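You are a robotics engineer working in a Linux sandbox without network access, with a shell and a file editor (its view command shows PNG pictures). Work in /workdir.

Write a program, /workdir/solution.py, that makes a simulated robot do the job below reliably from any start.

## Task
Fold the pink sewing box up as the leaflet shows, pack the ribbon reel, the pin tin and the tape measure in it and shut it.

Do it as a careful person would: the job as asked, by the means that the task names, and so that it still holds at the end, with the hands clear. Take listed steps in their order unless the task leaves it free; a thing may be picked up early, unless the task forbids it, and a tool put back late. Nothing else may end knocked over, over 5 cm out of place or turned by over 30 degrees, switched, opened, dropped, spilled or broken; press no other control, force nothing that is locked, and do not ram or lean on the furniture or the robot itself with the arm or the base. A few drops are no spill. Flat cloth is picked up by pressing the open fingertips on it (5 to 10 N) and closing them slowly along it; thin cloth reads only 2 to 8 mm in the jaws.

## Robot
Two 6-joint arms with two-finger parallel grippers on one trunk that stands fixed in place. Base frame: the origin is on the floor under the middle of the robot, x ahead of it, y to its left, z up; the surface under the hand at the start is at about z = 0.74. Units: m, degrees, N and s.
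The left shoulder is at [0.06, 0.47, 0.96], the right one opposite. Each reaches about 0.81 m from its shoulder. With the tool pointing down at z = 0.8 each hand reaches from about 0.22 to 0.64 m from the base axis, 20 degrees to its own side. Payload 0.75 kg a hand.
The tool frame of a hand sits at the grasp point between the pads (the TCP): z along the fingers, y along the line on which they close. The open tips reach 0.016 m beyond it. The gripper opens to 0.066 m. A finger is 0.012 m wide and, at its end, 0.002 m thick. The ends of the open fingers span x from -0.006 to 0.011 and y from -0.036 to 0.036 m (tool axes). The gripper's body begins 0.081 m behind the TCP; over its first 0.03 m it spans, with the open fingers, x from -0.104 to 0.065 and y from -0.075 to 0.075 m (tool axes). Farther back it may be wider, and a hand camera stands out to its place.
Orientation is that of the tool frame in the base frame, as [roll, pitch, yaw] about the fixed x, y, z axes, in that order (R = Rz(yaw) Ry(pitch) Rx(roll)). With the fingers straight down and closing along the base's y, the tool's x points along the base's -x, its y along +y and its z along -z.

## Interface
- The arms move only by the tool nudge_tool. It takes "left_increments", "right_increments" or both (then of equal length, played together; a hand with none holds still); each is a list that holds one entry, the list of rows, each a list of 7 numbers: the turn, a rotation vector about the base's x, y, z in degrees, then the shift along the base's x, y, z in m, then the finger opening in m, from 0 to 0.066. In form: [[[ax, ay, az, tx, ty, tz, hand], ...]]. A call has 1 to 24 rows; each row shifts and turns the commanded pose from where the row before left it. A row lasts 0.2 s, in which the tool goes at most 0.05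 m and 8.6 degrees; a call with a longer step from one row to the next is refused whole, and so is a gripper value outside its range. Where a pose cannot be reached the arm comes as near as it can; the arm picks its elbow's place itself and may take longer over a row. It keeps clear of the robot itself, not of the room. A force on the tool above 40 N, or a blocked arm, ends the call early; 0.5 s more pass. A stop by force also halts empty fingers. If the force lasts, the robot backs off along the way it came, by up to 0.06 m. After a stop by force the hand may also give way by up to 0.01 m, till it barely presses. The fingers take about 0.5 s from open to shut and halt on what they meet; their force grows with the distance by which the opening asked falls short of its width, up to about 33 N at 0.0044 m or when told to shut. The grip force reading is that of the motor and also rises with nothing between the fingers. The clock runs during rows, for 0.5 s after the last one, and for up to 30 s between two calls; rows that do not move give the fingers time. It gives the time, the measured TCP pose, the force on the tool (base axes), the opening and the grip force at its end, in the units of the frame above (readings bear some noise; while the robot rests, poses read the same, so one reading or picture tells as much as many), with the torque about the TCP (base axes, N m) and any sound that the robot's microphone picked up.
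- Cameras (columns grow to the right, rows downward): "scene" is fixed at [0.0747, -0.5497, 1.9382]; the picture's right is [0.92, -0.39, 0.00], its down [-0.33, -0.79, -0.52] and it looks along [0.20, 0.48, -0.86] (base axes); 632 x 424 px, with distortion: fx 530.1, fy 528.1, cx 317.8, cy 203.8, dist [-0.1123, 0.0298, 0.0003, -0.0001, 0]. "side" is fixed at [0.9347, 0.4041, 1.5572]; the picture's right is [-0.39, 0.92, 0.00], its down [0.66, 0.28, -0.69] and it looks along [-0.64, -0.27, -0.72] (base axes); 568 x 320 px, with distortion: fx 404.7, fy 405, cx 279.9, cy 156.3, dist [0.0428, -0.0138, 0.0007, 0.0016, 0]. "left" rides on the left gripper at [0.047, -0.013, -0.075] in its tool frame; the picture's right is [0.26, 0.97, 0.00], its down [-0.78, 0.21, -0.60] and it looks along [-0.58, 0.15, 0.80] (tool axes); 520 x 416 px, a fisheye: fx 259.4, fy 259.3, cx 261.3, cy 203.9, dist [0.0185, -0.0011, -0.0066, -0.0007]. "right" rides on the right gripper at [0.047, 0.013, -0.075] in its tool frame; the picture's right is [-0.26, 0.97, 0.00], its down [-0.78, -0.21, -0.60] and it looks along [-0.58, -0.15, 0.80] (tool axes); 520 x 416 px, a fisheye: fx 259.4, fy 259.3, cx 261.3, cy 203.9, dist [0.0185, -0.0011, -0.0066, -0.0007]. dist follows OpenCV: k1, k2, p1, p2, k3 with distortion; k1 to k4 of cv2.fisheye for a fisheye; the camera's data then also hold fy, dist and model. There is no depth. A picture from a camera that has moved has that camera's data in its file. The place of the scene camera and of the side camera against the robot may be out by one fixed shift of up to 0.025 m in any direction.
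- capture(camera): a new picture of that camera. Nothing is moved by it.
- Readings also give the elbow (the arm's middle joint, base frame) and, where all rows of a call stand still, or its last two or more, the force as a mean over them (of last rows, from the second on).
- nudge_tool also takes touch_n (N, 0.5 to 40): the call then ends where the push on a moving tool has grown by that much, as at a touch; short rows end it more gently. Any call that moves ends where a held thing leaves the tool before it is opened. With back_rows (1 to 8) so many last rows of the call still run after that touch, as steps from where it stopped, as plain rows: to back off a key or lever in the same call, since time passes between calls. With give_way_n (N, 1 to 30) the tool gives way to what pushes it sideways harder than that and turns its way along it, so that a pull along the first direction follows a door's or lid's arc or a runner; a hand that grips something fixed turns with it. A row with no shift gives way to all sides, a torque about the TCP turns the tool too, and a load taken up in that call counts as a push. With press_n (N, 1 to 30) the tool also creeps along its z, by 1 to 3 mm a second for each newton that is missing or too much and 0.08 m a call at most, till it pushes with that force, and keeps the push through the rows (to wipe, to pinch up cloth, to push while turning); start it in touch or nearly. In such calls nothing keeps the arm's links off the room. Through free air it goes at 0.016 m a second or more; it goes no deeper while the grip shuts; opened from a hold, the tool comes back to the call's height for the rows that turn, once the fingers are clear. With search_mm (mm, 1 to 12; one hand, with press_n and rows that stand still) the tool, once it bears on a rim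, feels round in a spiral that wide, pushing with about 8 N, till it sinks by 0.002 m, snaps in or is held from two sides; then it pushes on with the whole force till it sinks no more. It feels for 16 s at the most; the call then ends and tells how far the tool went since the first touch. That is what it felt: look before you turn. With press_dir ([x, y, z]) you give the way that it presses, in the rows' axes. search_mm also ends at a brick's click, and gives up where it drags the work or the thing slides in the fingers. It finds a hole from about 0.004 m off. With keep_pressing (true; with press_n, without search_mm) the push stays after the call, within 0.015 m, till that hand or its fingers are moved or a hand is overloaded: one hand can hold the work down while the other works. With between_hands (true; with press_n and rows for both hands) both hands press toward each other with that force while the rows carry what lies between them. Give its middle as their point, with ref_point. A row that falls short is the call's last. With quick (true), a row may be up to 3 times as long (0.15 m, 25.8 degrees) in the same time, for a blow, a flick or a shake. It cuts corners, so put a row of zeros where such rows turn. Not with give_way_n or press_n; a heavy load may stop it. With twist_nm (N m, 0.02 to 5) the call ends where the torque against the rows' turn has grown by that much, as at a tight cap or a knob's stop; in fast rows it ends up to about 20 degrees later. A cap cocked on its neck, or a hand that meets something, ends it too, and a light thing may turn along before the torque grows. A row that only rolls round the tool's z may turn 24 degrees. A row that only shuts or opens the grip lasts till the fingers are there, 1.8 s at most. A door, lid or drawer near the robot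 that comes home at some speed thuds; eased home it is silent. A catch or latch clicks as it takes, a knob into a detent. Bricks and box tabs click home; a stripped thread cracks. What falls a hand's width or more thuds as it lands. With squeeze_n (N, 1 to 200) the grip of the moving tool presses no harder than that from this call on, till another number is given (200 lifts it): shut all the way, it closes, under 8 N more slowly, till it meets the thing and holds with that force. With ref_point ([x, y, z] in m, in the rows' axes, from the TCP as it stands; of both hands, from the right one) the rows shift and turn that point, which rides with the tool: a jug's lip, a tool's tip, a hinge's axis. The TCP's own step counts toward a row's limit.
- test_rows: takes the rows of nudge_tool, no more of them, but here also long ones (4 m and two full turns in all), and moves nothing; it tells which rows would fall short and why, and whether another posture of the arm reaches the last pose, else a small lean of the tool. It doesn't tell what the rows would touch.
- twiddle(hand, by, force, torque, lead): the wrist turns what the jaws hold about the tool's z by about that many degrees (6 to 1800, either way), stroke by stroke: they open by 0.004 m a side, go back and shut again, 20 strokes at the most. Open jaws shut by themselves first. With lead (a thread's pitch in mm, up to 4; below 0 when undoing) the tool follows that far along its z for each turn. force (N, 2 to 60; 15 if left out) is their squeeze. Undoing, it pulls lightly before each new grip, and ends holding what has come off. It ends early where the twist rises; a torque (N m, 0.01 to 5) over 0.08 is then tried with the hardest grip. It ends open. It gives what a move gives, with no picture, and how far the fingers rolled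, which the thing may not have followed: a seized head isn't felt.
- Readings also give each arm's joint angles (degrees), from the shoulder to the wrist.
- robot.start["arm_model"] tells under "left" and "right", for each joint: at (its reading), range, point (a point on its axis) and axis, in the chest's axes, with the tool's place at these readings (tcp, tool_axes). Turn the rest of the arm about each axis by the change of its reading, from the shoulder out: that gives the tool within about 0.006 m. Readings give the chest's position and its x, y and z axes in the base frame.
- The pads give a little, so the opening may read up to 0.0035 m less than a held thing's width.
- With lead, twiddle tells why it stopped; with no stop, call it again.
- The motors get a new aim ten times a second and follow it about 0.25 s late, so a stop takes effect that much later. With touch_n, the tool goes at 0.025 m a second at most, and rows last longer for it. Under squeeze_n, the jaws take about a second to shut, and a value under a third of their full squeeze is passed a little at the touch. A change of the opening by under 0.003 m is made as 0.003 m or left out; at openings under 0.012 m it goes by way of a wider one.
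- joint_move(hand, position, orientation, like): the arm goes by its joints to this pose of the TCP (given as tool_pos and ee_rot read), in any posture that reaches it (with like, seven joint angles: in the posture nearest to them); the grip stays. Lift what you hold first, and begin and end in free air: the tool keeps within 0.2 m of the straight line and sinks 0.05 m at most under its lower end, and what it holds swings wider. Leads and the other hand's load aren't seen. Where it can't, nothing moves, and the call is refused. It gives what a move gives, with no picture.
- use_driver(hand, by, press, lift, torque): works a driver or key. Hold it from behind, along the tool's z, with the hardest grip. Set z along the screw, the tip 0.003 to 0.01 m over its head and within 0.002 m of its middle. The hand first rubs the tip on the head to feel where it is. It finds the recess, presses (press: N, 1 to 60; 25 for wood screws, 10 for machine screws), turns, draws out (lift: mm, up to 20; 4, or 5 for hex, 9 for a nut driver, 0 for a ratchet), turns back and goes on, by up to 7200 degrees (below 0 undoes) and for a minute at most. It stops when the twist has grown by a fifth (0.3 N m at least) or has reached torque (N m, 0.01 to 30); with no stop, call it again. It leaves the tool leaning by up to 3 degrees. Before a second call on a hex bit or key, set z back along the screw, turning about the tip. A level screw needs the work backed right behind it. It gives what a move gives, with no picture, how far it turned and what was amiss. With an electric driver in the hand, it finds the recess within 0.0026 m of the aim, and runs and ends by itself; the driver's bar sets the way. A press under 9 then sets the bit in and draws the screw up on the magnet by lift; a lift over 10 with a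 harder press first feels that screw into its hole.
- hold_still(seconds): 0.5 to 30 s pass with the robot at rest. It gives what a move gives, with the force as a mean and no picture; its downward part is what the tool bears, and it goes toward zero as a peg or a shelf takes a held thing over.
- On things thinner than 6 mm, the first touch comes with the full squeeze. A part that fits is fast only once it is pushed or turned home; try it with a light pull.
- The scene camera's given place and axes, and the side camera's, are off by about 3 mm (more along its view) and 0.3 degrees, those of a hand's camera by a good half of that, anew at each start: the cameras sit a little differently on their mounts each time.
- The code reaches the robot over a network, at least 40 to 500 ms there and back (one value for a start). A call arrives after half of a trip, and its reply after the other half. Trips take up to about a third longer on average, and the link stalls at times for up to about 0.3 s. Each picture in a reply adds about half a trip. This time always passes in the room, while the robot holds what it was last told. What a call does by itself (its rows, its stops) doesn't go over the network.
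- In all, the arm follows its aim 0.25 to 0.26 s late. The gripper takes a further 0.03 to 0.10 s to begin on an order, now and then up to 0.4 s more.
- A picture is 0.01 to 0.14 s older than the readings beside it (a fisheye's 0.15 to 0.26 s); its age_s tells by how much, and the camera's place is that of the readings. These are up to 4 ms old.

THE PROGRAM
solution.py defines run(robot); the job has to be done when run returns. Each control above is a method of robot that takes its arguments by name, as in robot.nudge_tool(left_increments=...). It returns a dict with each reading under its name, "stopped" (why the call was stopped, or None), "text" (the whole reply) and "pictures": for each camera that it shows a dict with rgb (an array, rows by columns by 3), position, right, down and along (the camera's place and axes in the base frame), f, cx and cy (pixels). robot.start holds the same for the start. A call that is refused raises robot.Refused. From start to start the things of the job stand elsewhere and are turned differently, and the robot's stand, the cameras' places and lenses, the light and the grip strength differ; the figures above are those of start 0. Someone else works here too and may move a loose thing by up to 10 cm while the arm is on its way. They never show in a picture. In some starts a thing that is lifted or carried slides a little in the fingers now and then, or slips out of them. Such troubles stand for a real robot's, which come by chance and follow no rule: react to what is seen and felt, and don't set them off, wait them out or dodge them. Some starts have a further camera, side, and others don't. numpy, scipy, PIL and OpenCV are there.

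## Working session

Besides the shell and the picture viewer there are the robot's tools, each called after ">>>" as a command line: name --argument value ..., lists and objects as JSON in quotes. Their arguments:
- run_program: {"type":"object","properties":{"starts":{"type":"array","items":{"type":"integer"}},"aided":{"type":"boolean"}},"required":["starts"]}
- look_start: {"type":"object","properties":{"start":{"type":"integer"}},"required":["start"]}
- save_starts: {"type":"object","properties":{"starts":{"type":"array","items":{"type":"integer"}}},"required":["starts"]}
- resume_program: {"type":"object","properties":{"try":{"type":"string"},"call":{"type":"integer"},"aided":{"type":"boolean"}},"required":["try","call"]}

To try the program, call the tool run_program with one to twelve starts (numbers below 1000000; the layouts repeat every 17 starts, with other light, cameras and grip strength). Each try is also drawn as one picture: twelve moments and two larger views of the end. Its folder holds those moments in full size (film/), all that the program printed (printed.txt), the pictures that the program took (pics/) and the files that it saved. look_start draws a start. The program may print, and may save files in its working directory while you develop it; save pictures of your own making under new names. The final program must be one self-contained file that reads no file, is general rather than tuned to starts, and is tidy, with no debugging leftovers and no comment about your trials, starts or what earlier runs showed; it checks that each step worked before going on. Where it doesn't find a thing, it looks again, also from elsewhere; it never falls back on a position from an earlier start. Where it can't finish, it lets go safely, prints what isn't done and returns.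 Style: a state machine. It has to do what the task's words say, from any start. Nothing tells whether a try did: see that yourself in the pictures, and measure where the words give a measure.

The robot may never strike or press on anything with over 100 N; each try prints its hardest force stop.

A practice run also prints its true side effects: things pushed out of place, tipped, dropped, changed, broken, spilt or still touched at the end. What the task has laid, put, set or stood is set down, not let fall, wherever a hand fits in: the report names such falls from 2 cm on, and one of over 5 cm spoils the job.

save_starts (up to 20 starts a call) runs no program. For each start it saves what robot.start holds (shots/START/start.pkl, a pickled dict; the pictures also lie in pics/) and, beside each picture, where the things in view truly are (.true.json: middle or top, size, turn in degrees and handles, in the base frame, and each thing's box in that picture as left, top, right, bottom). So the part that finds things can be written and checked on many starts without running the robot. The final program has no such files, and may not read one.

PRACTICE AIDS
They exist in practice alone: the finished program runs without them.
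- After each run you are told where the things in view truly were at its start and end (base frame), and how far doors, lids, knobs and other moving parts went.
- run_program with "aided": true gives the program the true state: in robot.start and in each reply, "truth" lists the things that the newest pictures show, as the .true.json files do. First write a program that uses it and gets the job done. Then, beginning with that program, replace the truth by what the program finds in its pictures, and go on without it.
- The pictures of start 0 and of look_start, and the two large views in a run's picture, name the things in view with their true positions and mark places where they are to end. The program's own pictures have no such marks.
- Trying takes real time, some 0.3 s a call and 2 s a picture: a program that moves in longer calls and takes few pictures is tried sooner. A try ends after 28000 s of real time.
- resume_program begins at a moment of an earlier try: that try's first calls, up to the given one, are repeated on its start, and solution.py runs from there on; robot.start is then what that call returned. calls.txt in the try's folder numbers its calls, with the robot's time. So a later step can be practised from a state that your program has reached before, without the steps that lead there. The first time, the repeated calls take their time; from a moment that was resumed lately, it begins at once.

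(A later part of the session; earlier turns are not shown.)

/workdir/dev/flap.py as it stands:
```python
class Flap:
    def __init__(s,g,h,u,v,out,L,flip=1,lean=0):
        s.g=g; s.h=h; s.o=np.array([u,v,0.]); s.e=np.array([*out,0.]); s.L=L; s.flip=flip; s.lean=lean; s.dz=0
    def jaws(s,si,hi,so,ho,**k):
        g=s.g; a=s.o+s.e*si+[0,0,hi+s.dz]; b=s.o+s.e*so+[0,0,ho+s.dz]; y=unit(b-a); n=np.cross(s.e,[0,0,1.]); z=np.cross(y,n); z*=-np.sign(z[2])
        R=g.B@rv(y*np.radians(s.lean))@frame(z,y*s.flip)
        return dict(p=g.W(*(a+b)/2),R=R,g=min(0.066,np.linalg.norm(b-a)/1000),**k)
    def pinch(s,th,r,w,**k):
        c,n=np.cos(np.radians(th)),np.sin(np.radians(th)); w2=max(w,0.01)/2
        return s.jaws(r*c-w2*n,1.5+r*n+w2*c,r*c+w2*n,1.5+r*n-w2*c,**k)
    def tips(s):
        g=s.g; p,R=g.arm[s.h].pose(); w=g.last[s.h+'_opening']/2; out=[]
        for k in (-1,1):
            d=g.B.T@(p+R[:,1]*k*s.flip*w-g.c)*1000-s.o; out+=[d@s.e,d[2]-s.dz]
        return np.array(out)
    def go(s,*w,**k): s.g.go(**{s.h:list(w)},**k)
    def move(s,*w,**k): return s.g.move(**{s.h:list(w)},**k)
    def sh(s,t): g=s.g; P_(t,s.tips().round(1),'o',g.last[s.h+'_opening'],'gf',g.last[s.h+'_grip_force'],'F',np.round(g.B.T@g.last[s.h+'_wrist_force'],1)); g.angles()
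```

```bash
cd /workdir && ls && ls dev runs && cat mk.sh && cat dev/lib0.py dev/kinlib.py dev/vis0.py
```

```text
dev
last.sh
mk.sh
pics
runs
sheet.py
shots
solution.py
start0
v
dev:
an10.py
an11.py
an12.py
an2.py
an3.py
an4.py
an5.py
an6.py
an7.py
an8.py
an9.py
avg.npz
ctl.py
devrig.py
e1.py
e2.py
e3.py
e4.py
e5.py
e6.py
e7.py
e8.py
e9.py
flap.py
kin.py
kinlib.py
lib0.py
mock.py
poses.pkl
util.py
vis0.py

runs:
002_start9
003_start15
003_start26
003_start9
004_start9
005_start9
006_start18
006_start33
006_start9
007_start33
007_start9
008_start9
009_start9
010_start9
011_start9
012_start9
013_start9
014_start9
015_start9
#!/bin/bash
# mk.sh eN.py [run call]
cd /workdir/dev
python3 - "$2" "$3" > /tmp/res.py <<'PY'
import sys,pickle,base64,glob
if sys.argv[1]:
    st=pickle.load(open(sorted(glob.glob('/workdir/runs/'+sys.argv[1]+'*'))[-1]+'/states.pkl','rb'))[int(sys.argv[2])]
    print('RESUME=',repr(base64.b64encode(pickle.dumps(st)).decode()))
else: print('RESUME=None')
PY
cat lib0.py kinlib.py vis0.py ctl.py /tmp/res.py devrig.py flap.py $1 > ../solution.py
cd ..; python3 dev/mock.py ${L:-9} 2>&1 | tail -${T:-6}
import numpy as np, cv2, pickle, time
from scipy.spatial.transform import Rotation as Rot
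np.set_printoptions(precision=4, suppress=True, linewidth=200)
def unit(v):
    v=np.asarray(v,float); return v/np.linalg.norm(v)
def rv(v): return Rot.from_rotvec(v).as_matrix()
def logm(R): return Rot.from_matrix(R).as_rotvec()
def rpy(a): return Rot.from_euler('xyz',a,degrees=True).as_matrix()
def frame(z,y):
    z=unit(z); y=unit(np.asarray(y,float)-z*np.dot(y,z)); return np.stack([np.cross(y,z),y,z],1)
class Rig:
    def __init__(s,robot):
        s.r=robot; s.last=robot.start; s.log=[]
        s.cmd={h:s.read(h) for h in ('left','right')}
        s.grip={h:min(0.066,max(0,s.last[h+'_opening'])) for h in ('left','right')}
        s.truth={}
        s.note(robot.start)
    def note(s,rep):
        for t in rep.get('truth',[]) or []:
            if isinstance(t,dict): s.truth[t['name']]=t
    def read(s,h): return np.array(s.last[h+'_tool_pos']),rpy(s.last[h+'_ee_rot'])
    def rows(s,h,poses,step,turn):
        p,R=s.cmd[h]; out=[]; g=s.grip[h]
        for w in poses:
            p2=p if w[0] is None else np.asarray(w[0],float); R2=R if w[1] is None else w[1]
            if len(w)>2: g=w[2]
            d=p2-p; a=np.degrees(logm(R2@R.T))
            n=max(1,int(np.ceil(max(np.linalg.norm(d)/step,np.linalg.norm(a)/turn)-1e-6)))
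            out+=[[*(a/n),*(d/n),g]]*n; p,R=p2,R2
        return [[float(x) for x in r] for r in out]
    def move(s,left=None,right=None,step=0.03,turn=7,still=0,**kw):
        rows={h:s.rows(h,w,step,turn) for h,w in (('left',left),('right',right)) if w}
        n=max(len(r) for r in rows.values())+still
        for h,r in rows.items(): r+=[[0]*6+[r[-1][6]]]*(n-len(r))
        for i in range(0,n,24):
            rep=s.r.nudge_tool(**{h+'_increments':[r[i:i+24]] for h,r in rows.items()},**kw)
            s.last=rep; s.note(rep)
            for h,r in rows.items():
                p,R=s.cmd[h]
                for q in r[i:i+24]: p=p+q[3:6]; R=rv(np.radians(q[:3]))@R
                s.cmd[h]=(p,R); s.grip[h]=q[6]
            if rep['stopped']:
                print('  STOPPED',rep['stopped']); break
        return rep
    def show(s,tag,hands=('left','right')):
        for h in hands:
            p,R=s.read(h); c,C=s.cmd[h]
            print(f"{tag} t={s.last['time_s']} {h[0]} p",p,'err',np.round((p-c)*1000,1),np.round(np.degrees(logm(R@C.T)),1),'F',s.last[h+'_wrist_force'],'q',s.last[h+'_joint angles'],'o',s.last[h+'_opening'])
    def snap(s,cam,tag=''):
        rep=s.r.capture(camera=cam); s.note(rep)
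        s.log.append(dict(tag=tag,cam=cam,pic=rep['pictures'][cam],last={k:v for k,v in s.last.items() if k not in('pictures','arm_model')},truth=rep.get('truth'),cmd=dict(s.cmd)))
        return rep
    def save(s): pickle.dump(s.log,open('log.pkl','wb'))
    def angles(s,tag=''):
        print(tag,{n[16:]:t['now'] for n,t in s.truth.items() if 'now' in t}, s.truth['pink sewing box']['centre'], s.truth['pink sewing box']['yaw'],s.truth['pink sewing box']['tilt'])
SIDE={'left':-1.0,'right':1.0}
def Rz(a): c,s=np.cos(a),np.sin(a); return np.array([[c,-s,0],[s,c,0],[0,0,1.]])
def Ry(a): c,s=np.cos(a),np.sin(a); return np.array([[c,0,s],[0,1.,0],[-s,0,c]])
def Rx(a): c,s=np.cos(a),np.sin(a); return np.array([[1.,0,0],[0,c,-s],[0,s,c]])
def shoulder(h): return np.array([0.06,-0.47*SIDE[h],0.96])
def chain(h,q):
    s=SIDE[h]; S=shoulder(h)
    R1=Rz(s*q[0]); R2=R1@Ry(q[1]); E=S+R2@[0.0596,0,0.3]; R3=R2@Ry(q[2]); W=E+R3@[0,0,0.3]
    R4=R3@Rz(s*q[3]); R5=R4@Ry(q[4]); R=R5@Rz(s*q[5]); P=W+R[:,2]*0.1998
    A=np.array([[0,0,s],R1[:,1],R1[:,1],s*R3[:,2],R4[:,1],s*R[:,2]]); O=np.array([S,S,E,W,W,W])
    return P,R,A,O
def fk(h,q): return chain(h,q)[:2]
def jac(h,q):
    P,R,A,O=chain(h,q); return np.vstack([np.cross(A,P-O).T,A.T])
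def ik(h,P,R,near=None):
    s=SIDE[h]; W=P-R[:,2]*0.1998-shoulder(h); q0=np.arctan2(W[1],W[0]); r=np.hypot(W[0],W[1]); d=np.linalg.norm(W)
    a=np.hypot(0.0596,0.3); b=0.3; off=np.arctan2(0.0596,0.3)
    c=(d*d-a*a-b*b)/(2*a*b)
    if c>1: return None
    e=np.arccos(max(c,-1)); q1=np.arctan2(r,W[2])-np.arctan2(b*np.sin(e),a+b*np.cos(e))-off; q2=e+off
    M=(Rz(q0)@Ry(q1+q2)).T@R
    out=[]
    for f in (1,-1):
        q4=f*np.arccos(np.clip(M[2,2],-1,1)); q3=np.arctan2(f*M[1,2],f*M[0,2]); q5=np.arctan2(f*M[2,1],-f*M[2,0])
        out.append(np.array([s*q0,q1,q2,s*q3,q4,s*q5]))
    if near is None: return out[0]
    return min(out,key=lambda q:np.abs(q-near).sum())
def qread(rep,h):
    q=np.radians(np.delete(rep[h+'_joint angles'],2)); r=ik(h,np.array(rep[h+'_tool_pos']),rpy(rep[h+'_ee_rot']),q)
    return q if r is None or np.abs(r-q).max()>0.01 else r
from scipy.ndimage import map_coordinates
def project(cam,P,pose=None):
    o,C=pose if pose is not None else cam_pose(cam)
    x,y,z=np.moveaxis((np.asarray(P,float)-o)@C,-1,0); k=cam['dist']
    if cam['model']=='fisheye':
        r=np.hypot(x,y)+1e-12; t=np.arctan2(r,z); t2=t*t
        td=t*(1+t2*(k[0]+t2*(k[1]+t2*(k[2]+t2*k[3])))); a=x/r*td; b=y/r*td; bad=t>1.3
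    else:
        a=x/z; b=y/z; r2=a*a+b*b; g=1+r2*(k[0]+r2*(k[1]+r2*k[4]))
        a,b=a*g+2*k[2]*a*b+k[3]*(r2+2*a*a), b*g+k[2]*(r2+2*b*b)+2*k[3]*a*b; bad=(z<=0)|(r2>1.2)
    uv=np.stack([cam['cx']+cam['f']*a,cam['cy']+cam['fy']*b],-1); uv[bad]=-1e4
    return uv
def cam_pose(cam):
    C=np.stack([cam['right'],cam['down'],cam['along']],1).astype(float); u,_,vt=np.linalg.svd(C)
    return np.array(cam['position'],float),u@vt
def pinkness(cam):
    if 'm' not in cam:
        c=cv2.GaussianBlur(cam['rgb'].astype(np.float32),(0,0),0.7)+3
        cam['m']=np.log(c[...,0]*c[...,2]/c[...,1]**2); cam['v']=c.max(2); cam['bg']=np.log(c[...,2]/c[...,1]); cam['lg']=np.log(c[...,0])
    return cam['m']
def sample(img,uv,cval=0): return map_coordinates(img,[uv[...,1],uv[...,0]],order=1,cval=cval)
HALF=[(0,-200.5),(33,-200.5),(33,-203.3),(68.5,-203.3),(68.5,-200.2),(86.8,-200),(89.3,-153),(95,-152.6),(129.5,-152.6),(139.4,-133),(139.4,-94),(141,-93),(141,93),(139,94),(139,130),(129,150),(95,150),(90,151),(104,160),(113,170),(121,183),(126.5,197),(126.5,307),(86,323.5),(81,329),(70,370.5),(0,370.5)]
def outline_points(half,step=0.005):
    H=np.array(half)/1000; poly=np.vstack([H,H[::-1]*[-1,1]]); P=[];N=[]
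    for a,b in zip(poly[:-1],poly[1:]):
        L=np.linalg.norm(b-a)
        if L<0.012: continue
        t=(b-a)/L
        for s in np.linspace(0.004,L-0.004,max(1,int(L/step))): P.append([*(a+s*t),0]); N.append([t[1],-t[0],0])
    return np.array(P),np.array(N)
def fit_flat(cam,pose,P,N,ranges=(30,30,20,12,6,4,3,3)):
    m=pinkness(cam); o,C=pose
    for rng in ranges:
        Q=P.copy(); Q[:,2]=np.where(((o-P)*N).sum(1)>0,0.002,0.003)
        uv=project(cam,Q,(o,C)); T=np.cross([0,0,1],N)
        t=project(cam,Q+1e-3*T,(o,C))-uv; n=np.c_[t[:,1],-t[:,0]]; n/=np.linalg.norm(n,axis=1)[:,None]+1e-9
        n*=np.sign(((project(cam,Q+1e-3*N,(o,C))-uv)*n).sum(1))[:,None]
        s=np.arange(-rng-3,rng+3.01,0.5); pts=uv[:,None]+s[None,:,None]*n[:,None]
        M=sample(m,pts); Vv=sample(cam['v'],pts)
        ins,out=M[:,:-12],M[:,12:]; ok=(ins>0.2)&(out<0.05)&(Vv[:,:-12]>55)&(Vv[:,12:]>55)
        gr=(M[:,4:-8]-M[:,8:-4])*ok; k=gr.argmax(1); i=np.arange(len(P)); good=gr[i,k]>0.1
        w=np.maximum(gr-0.6*gr[i,k][:,None],0)*(np.abs(np.arange(gr.shape[1])-k[:,None])<5); d=(w*s[6:-6]).sum(1)/(w.sum(1)+1e-9)
        if good.sum()<20: return (o,C),0,99
        tgt=uv+d[:,None]*n; Qg,ng,tg=Q[good],n[good],tgt[good]
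        for it in range(4):
            u0=project(cam,Qg,(o,C)); r=((tg-u0)*ng).sum(1); J=[]
            for j in range(6):
                e=np.zeros(6); e[j]=1e-5; J.append(((project(cam,Qg,(o+e[:3],rv(e[3:])@C))-u0)*ng).sum(1)/1e-5)
            J=np.array(J).T; sc=max(0.4,1.5*np.median(np.abs(r))); W=1/(1+(r/sc)**2)
            dx=np.linalg.solve(J.T@(J*W[:,None])+np.diag([1e3]*3+[50]*3)*sc**2,J.T@(W*r)); o=o+dx[:3]; C=rv(dx[3:])@C
    k=np.abs(r)<1.0; cam['obs']=(Qg[k],ng[k],tg[k])
    return (o,C),int((np.abs(r)<1.2).sum()),float(np.median(np.abs(r)))
def box_pose(t):
    return np.array([t['centre'][0],t['centre'][1],0.74]),Rz(np.radians(t['yaw']))

CREASES=[((-85,96.5),(85,96.5)),((-80,146.2),(80,146.2)),((-75,329),(75,329)),((-25,-96.5),(25,-96.5))]+[((k*a[0],a[1]),(k*b[0],b[1])) for k in (1,-1) for a,b in [((91.5,-85),(91.5,85)),((86,160),(86,318)),((100,93.2),(135,93.2)),((100,-93.2),(135,-93.2))]]
```

```bash
cd /workdir && cat dev/ctl.py dev/devrig.py dev/flap.py dev/e9.py dev/mock.py
```

```text
def friction(h,q):
    """half-width of each joint's dead band and its sag under gravity (rad)"""
    P,R,A,O=chain(h,q); S,E,W=O[0],O[2],O[3]; parts=[((S+E)/2,0.8,1),((E+W)/2,1.2,2),(W+0.08*R[:,2],1.0,5)]
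    G=np.array([sum(m*np.cross(c-O[j],[0,0,-9.81])@A[j] for c,m,k in parts if k>=j) for j in range(6)])
    return np.radians([0.12,0.45+0.078*abs(G[1]),0.42,0.16,0.24,0.18]),np.radians([0,-0.148,-0.08,-0.3,-0.25,0])*G
STIFF=np.array([94.,265.,227.,60.,60.,40.])
TIP=np.array([0,0,0.016])
_out=open('out.txt','w')
def P_(*a):
    print(*a,file=_out); _out.flush()
class Arm:
    def __init__(s,h,rep):
        s.h=h; s.off=np.zeros(6); s.q=qread(rep,h); s.cmd=fk(h,s.q); s.qc=s.q.copy(); s.s=np.zeros(6); s.bp=np.zeros(3); s.bR=np.eye(3)
        s.qt=s.q.copy(); s.F=np.zeros(3); s.grip=float(np.clip(rep[h+'_opening'],0,0.066))
    def pose(s,q=None):
        p,R=fk(s.h,(s.q if q is None else q)+s.off); return p+R@TIP,R
    def goal(s): return s.pose(s.qt)
    def resync(s): s.cmd=fk(s.h,s.q); s.qc=s.q.copy(); s.qt=s.q.copy(); s.s=np.zeros(6); s.bp=np.zeros(3); s.bR=np.eye(3); s.F=np.zeros(3)
    def solve(s,p,R,near=None):
        q=ik(s.h,p-R@TIP,R,(s.qt if near is None else near)+s.off)
        if q is None: raise RuntimeError(f'{s.h} out of reach {p}')
        return q-s.off
    def plan(s,ways,step,turn):
        p,R=s.goal(); F=s.F; qt=s.qt; st=s.s.copy(); qm=s.q.copy() if not F.any() else s.qt.copy(); cp,cR=s.cmd; g=s.grip; out=[]
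        for w in ways:
            p2=w.get('p',p); R2=w.get('R',R); F2=np.asarray(w.get('F',F),float); g0=g; g=w.get('g',g); a=logm(R2@R.T)
            n=max(1,w.get('n',1),int(np.ceil(max(np.linalg.norm(p2-p)/w.get('step',step),np.degrees(np.linalg.norm(a))/turn)-1e-6)))
            for k in range(1,n+1):
                t=k/n; qt=s.solve(p+t*(p2-p),rv(t*a)@R,qt); Fk=F+t*(F2-F)
                d=qt-qm; dead=np.radians(0.04); mv=np.abs(d)>dead; st=np.where(mv,np.sign(d),st); qm=np.where(mv,qt,qm)
                play,sag=friction(s.h,qt); qc=qt+play*st+sag+jac(s.h,qt)[:3].T@Fk/STIFF; np_,nR=fk(s.h,qc); np_=np_+s.bp; nR=nR@s.bR
                dp=np_-cp; da=np.degrees(logm(nR@cR.T)); m=int(np.ceil(max(np.linalg.norm(dp)/0.049,np.linalg.norm(da)/8.5,1e-9)))
                for i in range(m): out.append(([float(x) for x in (*(da/m),*(dp/m),g0+(g-g0)*t)],qt,st,Fk,qc,(np_,nR)))
                cp,cR=np_,nR
            p,R,F=p2,R2,F2
        return out
class Rig:
    def __init__(s,robot):
        s.r=robot; s.last=robot.start; s.log=[]; s.truth={}; s.note(robot.start)
        s.arm={h:Arm(h,s.last) for h in ('left','right')}
    def note(s,rep):
        for t in rep.get('truth',[]) or []: s.truth[t['name']]=t
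    def move(s,left=None,right=None,step=0.025,turn=6,still=0,**kw):
        pl={h:s.arm[h].plan(w,step,turn) for h,w in (('left',left),('right',right)) if w}
        n=max(len(r) for r in pl.values())+still
        for r in pl.values(): r+=[([0.]*6+[r[-1][0][6]],*r[-1][1:])]*(n-len(r))
        for i in range(0,n,24):
            rep=s.r.nudge_tool(**{h+'_increments':[[x[0] for x in r[i:i+24]]] for h,r in pl.items()},**kw)
            s.last=rep; s.note(rep)
            for h,r in pl.items():
                a=s.arm[h]; row,a.qt,a.s,a.F,a.qc,a.cmd=r[i:i+24][-1]; a.grip=row[6]
            for h,a in s.arm.items(): a.q=qread(rep,h)
            tail=rep['text'].split('chest axes')[1].split('\n',1)[1:]
            tail=[t for t in (tail[0].split('\n') if tail else []) if not t.startswith('stops so far')]
            if tail: P_('   TEXT',tail)
            if rep['stopped']:
                for h in pl: s.arm[h].resync()
                break
        return rep
    def learn(s,h):
        a=s.arm[h]; play,sag=friction(h,a.q); p,R=fk(h,a.q+play*a.s+sag); a.bp=a.cmd[0]-p; a.bR=R.T@a.cmd[1]
    def go(s,left=None,right=None,**kw):
        s.move(left,right,still=1,**kw); hs=[h for h,w in (('left',left),('right',right)) if w]
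        for it in range(2):
            bad=[]
            for h in hs:
                s.learn(h); a=s.arm[h]
                if np.linalg.norm(a.pose()[0]-a.goal()[0])>0.0012: bad.append(h)
            if not bad: break
            s.move(**{h:[{}] for h in bad},still=1)
    def show(s,tag,hands=('left','right')):
        for h in hands:
            a=s.arm[h]; p,R=a.pose(); c,C=a.goal(); B=s.B
            P_(f"{tag} t={s.last['time_s']} {h[0]} p",np.round(B.T@(p-s.c)*1000,1),'err',np.round(B.T@(p-c)*1000,1),np.round(np.degrees(logm(R@C.T)),1),'F',np.round(B.T@s.last[h+'_wrist_force'],1),'q',np.degrees(a.q).round().astype(int),'o',s.last[h+'_opening'])
    def snap(s,cam,tag=''):
        rep=s.r.capture(camera=cam); s.note(rep)
        s.log.append(dict(tag=tag,cam=cam,pic=rep['pictures'][cam],last={k:v for k,v in s.last.items() if k not in('pictures','arm_model')},truth=rep.get('truth'),off={h:a.off for h,a in s.arm.items()}))
        return rep
    def save(s): pickle.dump(s.log,open('log.pkl','wb'))
    def angles(s,tag=''):
        b=s.truth['pink sewing box']
        P_('  ',tag,{''.join(w[0] for w in n[16:].split())+('d' if n.endswith('lid') else ''):round(t['now'],1) for n,t in s.truth.items() if 'now' in t and abs(t['now'])>0.5},b['centre'],b['yaw'],b['tilt'])
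    def boxframe(s): s.c,s.B=box_pose(s.truth['pink sewing box'])
    def W(s,u,v,z): return s.c+s.B@np.array([u,v,z])/1000
    def O(s,tilt,az,roll):
        """fingers lean `tilt` from straight down with the wrist toward azimuth az; roll 0: closing along v, fisheye on the -u side"""
        az=np.radians(az)
        return s.B@rv(np.radians(tilt)*np.array([-np.sin(az),np.cos(az),0]))@Rz(np.radians(roll))@np.diag([-1.,1,-1])
OFF9={'left':np.radians([-0.07,-0.34,0.16,0.93,-0.6,1.8]),'right':np.radians([0.27,-0.58,0.86,-1.54,-0.9,2.34])}

def at(p,R,y=0,x=0): return dict(p=p-R@np.array([x,y,0])/1000,R=R)
import base64,copy
class Counted:
    def __init__(s,r,n): s.r=r; s.n=n; s.start=r.start; s.Refused=r.Refused
    def __getattr__(s,k):
        f=getattr(s.r,k)
        def call(*a,**kw): s.n+=1; return f(*a,**kw)
        return call
_Rig=Rig
class Rig(_Rig):
    def __init__(s,robot):
        s.states={}; st=pickle.loads(base64.b64decode(RESUME)) if RESUME else None
        if st and 'left_tool_pos' not in robot.start: robot.start.update(st['last'])
        super().__init__(Counted(robot,st['n'] if st else 0))
        if st:
            for h in s.arm: s.arm[h].__dict__.update(st['arm'][h])
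            s.c,s.B=st['c'],st['B']; s.truth={**st['truth'],**s.truth}
    def keep(s): s.states[s.r.n]=copy.deepcopy(dict(n=s.r.n,arm={h:a.__dict__ for h,a in s.arm.items()},c=getattr(s,'c',None),B=getattr(s,'B',None),truth=s.truth,last={k:v for k,v in s.last.items() if k not in('pictures','arm_model','truth')}))
    def move(s,*a,**k): r=super().move(*a,**k); s.keep(); return r
    def mark(s,t): s.keep(); P_('== call',s.r.n,t)
    def save(s): super().save(); pickle.dump(s.states,open('states.pkl','wb'))
class Flap:
    def __init__(s,g,h,u,v,out,L,flip=1,lean=0):
        s.g=g; s.h=h; s.o=np.array([u,v,0.]); s.e=np.array([*out,0.]); s.L=L; s.flip=flip; s.lean=lean; s.dz=0
    def jaws(s,si,hi,so,ho,**k):
        g=s.g; a=s.o+s.e*si+[0,0,hi+s.dz]; b=s.o+s.e*so+[0,0,ho+s.dz]; y=unit(b-a); n=np.cross(s.e,[0,0,1.]); z=np.cross(y,n); z*=-np.sign(z[2])
        R=g.B@rv(y*np.radians(s.lean))@frame(z,y*s.flip)
        return dict(p=g.W(*(a+b)/2),R=R,g=min(0.066,np.linalg.norm(b-a)/1000),**k)
    def pinch(s,th,r,w,**k):
        c,n=np.cos(np.radians(th)),np.sin(np.radians(th)); w2=max(w,0.01)/2
        return s.jaws(r*c-w2*n,1.5+r*n+w2*c,r*c+w2*n,1.5+r*n-w2*c,**k)
    def tips(s):
        g=s.g; p,R=g.arm[s.h].pose(); w=g.last[s.h+'_opening']/2; out=[]
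        for k in (-1,1):
            d=g.B.T@(p+R[:,1]*k*s.flip*w-g.c)*1000-s.o; out+=[d@s.e,d[2]-s.dz]
        return np.array(out)
    def go(s,*w,**k): s.g.go(**{s.h:list(w)},**k)
    def move(s,*w,**k): return s.g.move(**{s.h:list(w)},**k)
    def sh(s,t): g=s.g; P_(t,s.tips().round(1),'o',g.last[s.h+'_opening'],'gf',g.last[s.h+'_grip_force'],'F',np.round(g.B.T@g.last[s.h+'_wrist_force'],1)); g.angles()
def run(robot):
    g=Rig(robot); W,O=g.W,g.O; B=g.B
    try:
        f=Flap(g,'left',86,250,(1,0),40.5,flip=1); L=f.L; J=f.jaws; f.dz=2.1
        for th in (16,17,18,19,20,21,22,24,26,28,30):
            a=np.radians(th); f.move(J(-22,3,L*np.cos(a),L*np.sin(a),n=1)|dict(g=0)); f.sh(f'th{th}'); A=g.arm['left']; P_('     ',np.degrees(A.q).round(2),A.s,g.last['left_moment'])
            g.snap('left',f'th{th}')
            if g.last['left_opening']<0.04: break
    finally: g.save()
import sys,runpy,os,copy,numpy as np
sys.path.insert(0,'/workdir/dev')
from util import load
from scipy.spatial.transform import Rotation as Rot
os.makedirs('/tmp/mock',exist_ok=True); os.chdir('/tmp/mock')
M=runpy.run_path('/workdir/solution.py')
class Robot:
    class Refused(Exception): pass
    def __init__(s,i):
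        st,tr=load(i); st=dict(st); st['truth']=list(tr.values()); s.start=st; s.cur={k:v for k,v in st.items() if k!='pictures'}
        if M.get('RESUME'):
            import pickle,base64; z=pickle.loads(base64.b64decode(M['RESUME'])); st.update(z['last']); s.cur.update(z['last']); st['truth']=list(z['truth'].values()); s.cur['truth']=st['truth']
        s.cmd={h:(np.array(st[h+'_tool_pos']),M['rpy'](st[h+'_ee_rot'])) for h in ('left','right')}; s.q={h:M['qread'](st,h) for h in s.cmd}; s.n=0
        if M.get('RESUME'): s.cmd={h:z['arm'][h]['cmd'] for h in s.cmd}
    def rep(s):
        for h in s.cmd:
            p,R=M['fk'](h,s.q[h]); s.cur[h+'_tool_pos']=list(p); s.cur[h+'_ee_rot']=list(Rot.from_matrix(R).as_euler('xyz',degrees=True)); s.cur[h+'_joint angles']=list(np.insert(np.degrees(s.q[h]),2,0))
        s.cur['stopped']=None; s.cur['text']='chest axes\n'; return dict(s.cur)
    def nudge_tool(s,left_increments=None,right_increments=None,**kw):
        s.n+=1; play=np.radians([0.14,1.1,0.35,0.2,0.2,0.2])
        for h,r in (('left',left_increments),('right',right_increments)):
            if r is None: continue
            assert 1<=len(r[0])<=24; n=len(r[0])
            for x in r[0]:
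                assert np.linalg.norm(x[:3])<=8.6 and np.linalg.norm(x[3:6])<=0.05 and 0<=x[6]<=0.066,x
                p,R=s.cmd[h]; s.cmd[h]=(p+x[3:6],M['rv'](np.radians(x[:3]))@R); q=M['ik'](h,*s.cmd[h],s.q[h])
                if q is None: print('UNREACH',h,s.n); continue
                d=np.degrees(q)
                if abs(d[4])<12 or d[1]>66 or d[4]>126 or d[4]<-105 or abs(d[3])>175 or abs(d[5])>175 or d[2]<12: print('LIMIT',h,s.n,d.round())
                s.q[h]=np.clip(s.q[h],q-play,q+play); s.cur[h+'_opening']=x[6]
        s.cur['time_s']=round(s.cur['time_s']+0.2*n+0.7,1); return s.rep()
    def capture(s,camera): return dict(pictures={camera:s.start['pictures'].get(camera,s.start['pictures']['scene'])},truth=s.start['truth'],text='')
    def hold_still(s,seconds): return s.rep()
for i in sys.argv[1:]:
    r=Robot(int(i)%17); M['run'](r); print('start',i,'calls',r.n,'time',r.cur['time_s'])
```

View /workdir/start0/pics/000_scene.png

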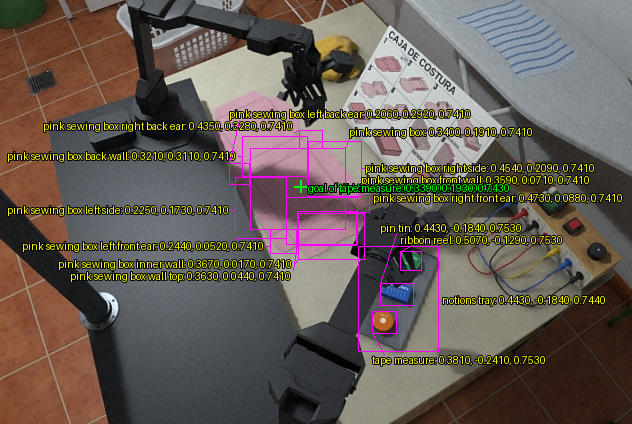

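View /workdir/v/a.png

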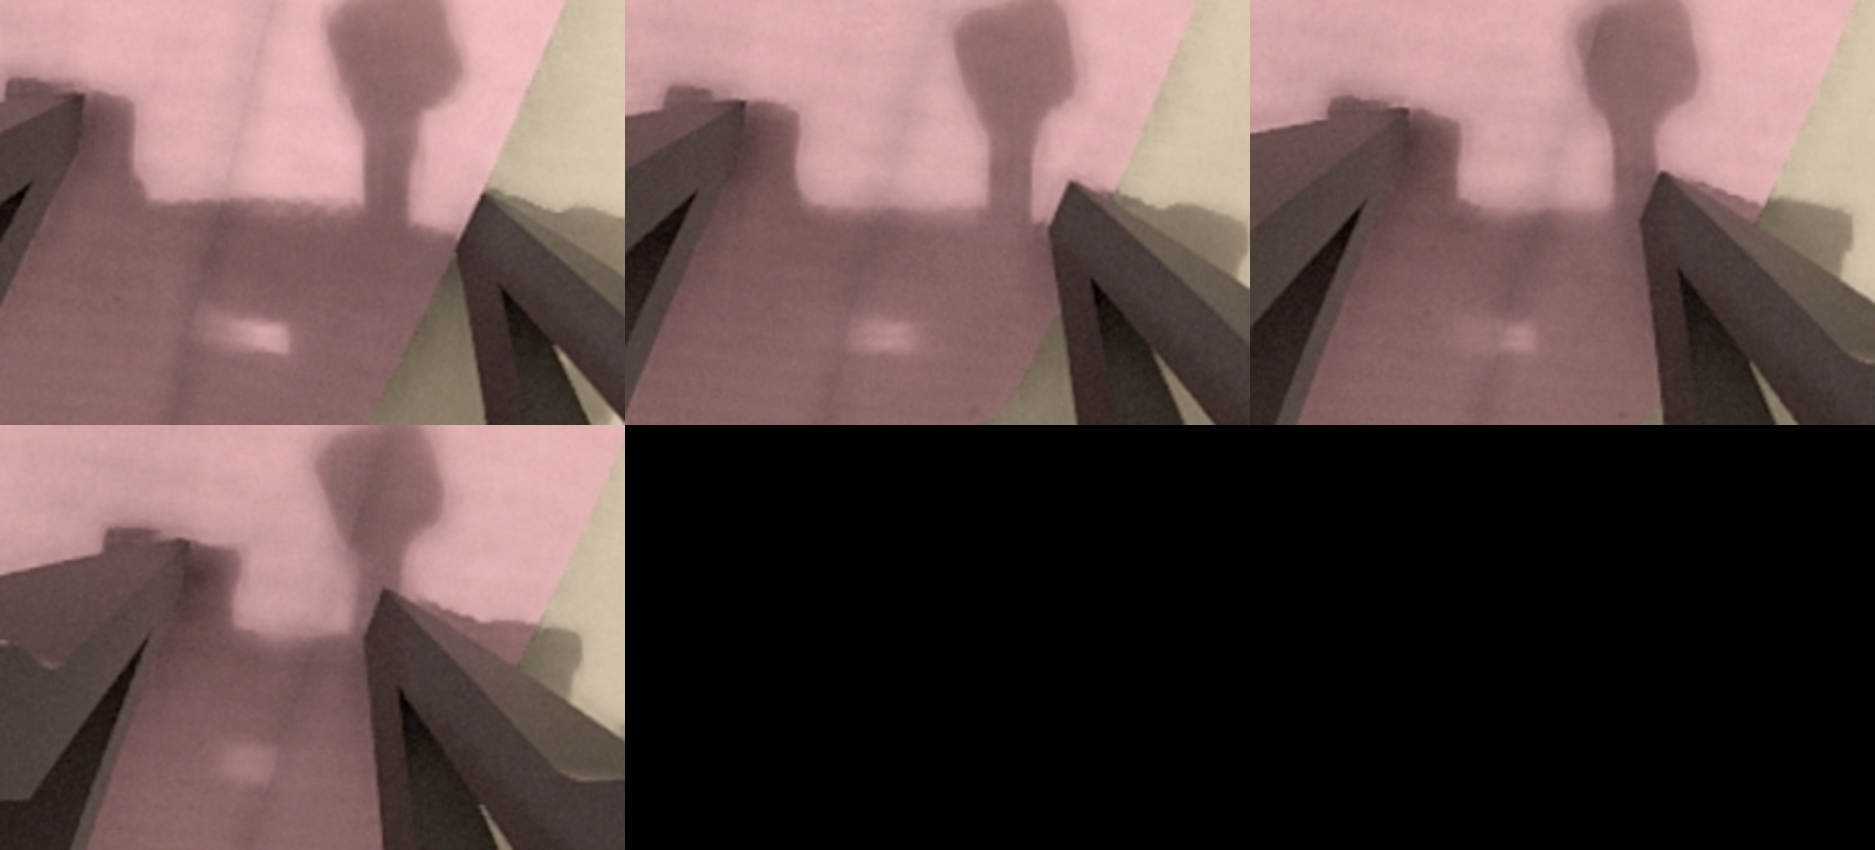

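```bash
cd /workdir && cat dev/e8.py | head -40; cat runs/014_start9/out.txt | head -30; cat sheet.py; cat dev/util.py
```

```text
def at(p,R,y=0,x=0): return dict(p=p-R@np.array([x,y,0])/1000,R=R)
def run(robot):
    g=Rig(robot); g.boxframe(); W,O=g.W,g.O; B=g.B
    for h in OFF9: g.arm[h].off=OFF9[h]
    def side(sg,lean,top,v0,N):
        R=B@Ry(np.radians(sg*lean))@B.T@O(50,-90,90)
        y=33*np.sign((R[:,1]@B[:,0])*sg); x=6*np.sign(-R[2,0]); dz=[0]
        def f(u,z,**k): return dict(at(W(sg*u,v0,z+dz[0]),R,y,x),**k)
        def now(): p,Rm=g.arm['right'].pose(); return B.T@(p+Rm@np.array([x,y,0])/1000-g.c)*1000
        def sh(t): P_(t,'finger',now().round(1),'F',np.round(B.T@g.last['right_wrist_force'],1),'hold',np.round(B.T@(g.arm['left'].pose()[0]-g.c)*1000,1)); g.angles()
        g.go(right=[f(153,70,g=0.066),f(153,16,step=0.01)])
        g.move(right=[f(153,0,step=0.004)],still=2); dz[0]=now()[2]
        g.move(right=[f(153,0,F=[0,0,-2]),f(141,0,step=0.003)],still=1); sh('edge')
        for n in (N/2,N):
            g.move(right=[f(141,0,F=B@[-n,0,-1],n=3)],left=[dict(F=B@[n*0.7,0,-20])],still=1); sh(f'push{n}')
        g.snap('right','in')
        def arc(th,r,n,**k):
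            a=np.radians(th); return f(91.5+r*np.cos(a)+1.5*np.sin(a),r*np.sin(a),F=B@[-n*np.cos(a),0,-n*np.sin(a)*0.0],**k)
        for th in (10,25):
            g.move(right=[arc(th,49.5,N,step=0.002)],still=1); sh(f'th{th}')
        g.snap('right','up')
        g.move(right=[arc(25,49.5,0),arc(22,58,0,step=0.005),f(148,3)],left=[dict(F=[0,0,-20])],still=2); sh('free'); g.snap('right','free')
        g.move(right=[arc(th,r,n,step=0.006) for th,r,n in [(3,45,1),(15,42,2),(30,38,3),(50,36,3),(70,36,3),(90,34,3),(120,32,3)]],still=1); sh('120')
        g.move(right=[f(130,30,step=0.01,F=[0,0,0]),f(140,90)]); g.mark('side up'); g.angles()
        R=O(45,-90,90); y=0; x=6*np.sign(-R[2,0]); dz[0]=4
        g.go(right=[f(140,90,g=0),f(140,25)])
        for th in (130,150,165,180,190):
            ws=[]
            for t in list(range(50,th,15))+[th]:
                a=np.radians(t); ws.append(f(91.5+32*np.cos(a)+4*np.sin(a),32*np.sin(a)-3*np.cos(a),F=B@[-4*np.sin(a),0,5*np.cos(a)*(t>90)],step=0.008))
            g.move(right=ws,still=2); sh(f'th{th}'); g.snap('left',f'th{th}')
            g.move(right=[w|dict(F=[0,0,0],step=0.015) for w in ws[::-1]]+[f(135,25)],still=2); g.angles('released')
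        g.mark('over'); g.snap('left','rel')
        g.move(right=[f(140,90)])
    try:
        g.go(left=[dict(p=W(-45,0,100),R=O(45,90,90),g=0.066),dict(p=W(-45,0,14))]); g.move(left=[dict(p=W(-45,0,5),step=0.004),dict(F=[0,0,-20],n=2)],still=2); g.show('hold',['left'])
        side(1,18,(110,130,150),-25,8)
        robot.hold_still(seconds=10); g.snap('side'); g.angles('later')
    finally: g.save()
land [-27.1   2.7  38.9   0.6] o 0.066 gf 0.0 F [13.8 -3.8 11.6]
    {'rlw': 0.7} [0.353, 0.049, 0.742] -2.0 0
squeeze [-26.9   2.6  38.7   0. ] o 0.0657 gf 7.8 F [-7.5  1.2 24.6]
    {} [0.353, 0.049, 0.742] -2.0 0
th3 [-27.    2.6  38.7   1.3] o 0.0657 gf 7.6 F [12.1 -4.3 12.9]
    {'rlw': 2.0} [0.353, 0.049, 0.742] -2.0 0
th6 [-27.    2.6  38.4   3.8] o 0.0654 gf 7.4 F [12.7 -4.1 12. ]
    {'rlw': 5.4} [0.353, 0.049, 0.742] -2.0 0
th10 [-26.9   2.6  38.1   6.7] o 0.0651 gf 7.1 F [13.2 -4.  13.1]
    {'rlw': 9.6} [0.353, 0.049, 0.742] -2.0 0
th15 [-27.4   2.5  37.    9.8] o 0.0648 gf 6.1 F [13.3 -4.6 13. ]
    {'rlw': 14.3} [0.353, 0.049, 0.742] -2.0 0
th20 [-22.7   2.4  16.5   8.6] o 0.0397 gf 1.3 F [-2.1 -0.2 15.7]
    {} [0.356, 0.049, 0.742] -3.0 0
th25 [-15.    2.9   3.2   6.7] o 0.0186 gf 0.9 F [ 2.  -2.7  6.6]
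    {} [0.361, 0.05, 0.742] -3.0 0
th30 [-7.6  2.3 -7.6  2.3] o 0.0 gf 14.9 F [ 3.7 -3.9  8.3]
    {} [0.365, 0.052, 0.742] -4.0 0
th40 [-7.8  2.7 -7.8  2.7] o 0.0 gf 15.2 F [ 9.4 -5.6  1.9]
    {} [0.365, 0.052, 0.742] -4.0 0
== call 17 lifted
released [-26.3   2.4  32.9   4.8] o 0.0592 gf 4.3 F [-20.2   6.   33.3]
    {} [0.355, 0.05, 0.742] -2.0 0
== call 19 rel
   TEXT ['stopped in row 2 (left hand): the force on the tool passed its limit at 40 N (the readings are from after the stop); the commanded pose is now the measured one']
so38 [-23.2   2.7  26.9   4.2] o 0.0502 gf 1.5 F [0.1 0.3 6.3]
    {} [0.358, 0.049, 0.742] -2.0 0
so34 [-3.8 10.  39.5 13. ] o 0.0434 gf 0.2 F [-9.8  3.6  2.9]
    {} [0.358, 0.049, 0.742] -2.0 0
so30 [-1.5 12.1 35.9 15.1] o 0.0375 gf 0.0 F [11.8 -3.6 -4.5]
import sys,pickle,cv2,numpy as np,glob
run=sorted(glob.glob('/workdir/runs/*'+(sys.argv[1] if sys.argv[1]!='-' else '')+'*'))[-1]; log=pickle.load(open(run+'/log.pkl','rb'))
sel=eval(sys.argv[2]) if len(sys.argv)>2 else range(len(log)); n=int(sys.argv[3]) if len(sys.argv)>3 else 3
ims=[]
for i in sel:
    if i>=len(log): continue
    l=log[i]; im=np.zeros((424,632,3),np.uint8); a=l['pic']['rgb']; im[:a.shape[0],:a.shape[1]]=(255*(a/255.)**0.8).astype(np.uint8); cv2.putText(im,f"{i} {l['cam']} {l['tag']}",(5,20),0,0.6,(255,255,0),2); ims.append(im)
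while len(ims)%n: ims.append(ims[0]*0)
cv2.imwrite('/workdir/v/a.png',np.vstack([np.hstack(ims[i:i+n]) for i in range(0,len(ims),n)])[...,::-1])
import cv2,numpy as np,json,pickle
def project(cam,P):
    P=np.asarray(P,float); d=P-np.asarray(cam['position'])
    x=d@np.asarray(cam['right']); y=d@np.asarray(cam['down']); z=d@np.asarray(cam['along'])
    k=cam['dist']
    if cam['model']=='fisheye':
        r=np.hypot(x,y)+1e-12; t=np.arctan2(r,z); t2=t*t
        td=t*(1+t2*(k[0]+t2*(k[1]+t2*(k[2]+t2*k[3]))))
        a=x/r*td; b=y/r*td
        bad=t>1.35
    else:
        a=x/z; b=y/z; r2=a*a+b*b; g=1+r2*(k[0]+r2*(k[1]+r2*k[4]))
        a,b=a*g+2*k[2]*a*b+k[3]*(r2+2*a*a), b*g+k[2]*(r2+2*b*b)+2*k[3]*a*b
        bad=(z<=0)|(r2>1.2)
    uv=np.stack([cam['cx']+cam['f']*a,cam['cy']+cam['fy']*b],-1)
    uv[bad]=-1e4
    return uv
def rectify(cam,c,yaw,z,ur,vr,res):
    u=np.arange(ur[0],ur[1],res); v=np.arange(vr[1],vr[0],-res)
    U,V=np.meshgrid(u,v); cs,sn=np.cos(yaw),np.sin(yaw)
    P=np.stack([c[0]+cs*U-sn*V,c[1]+sn*U+cs*V,np.full_like(U,z)],-1)
    uv=project(cam,P).astype(np.float32)
    return cv2.remap(cam['rgb'],uv[...,0],uv[...,1],cv2.INTER_CUBIC)
def load(i):
    s=pickle.load(open(f'/workdir/shots/{i}/start.pkl','rb'))
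    tr={}
    for c in s['pictures']:
        for t in json.load(open(f'/workdir/shots/{i}/pics/000_{c}.true.json'))['things']: tr[t['name']]=t
    return s,tr
```

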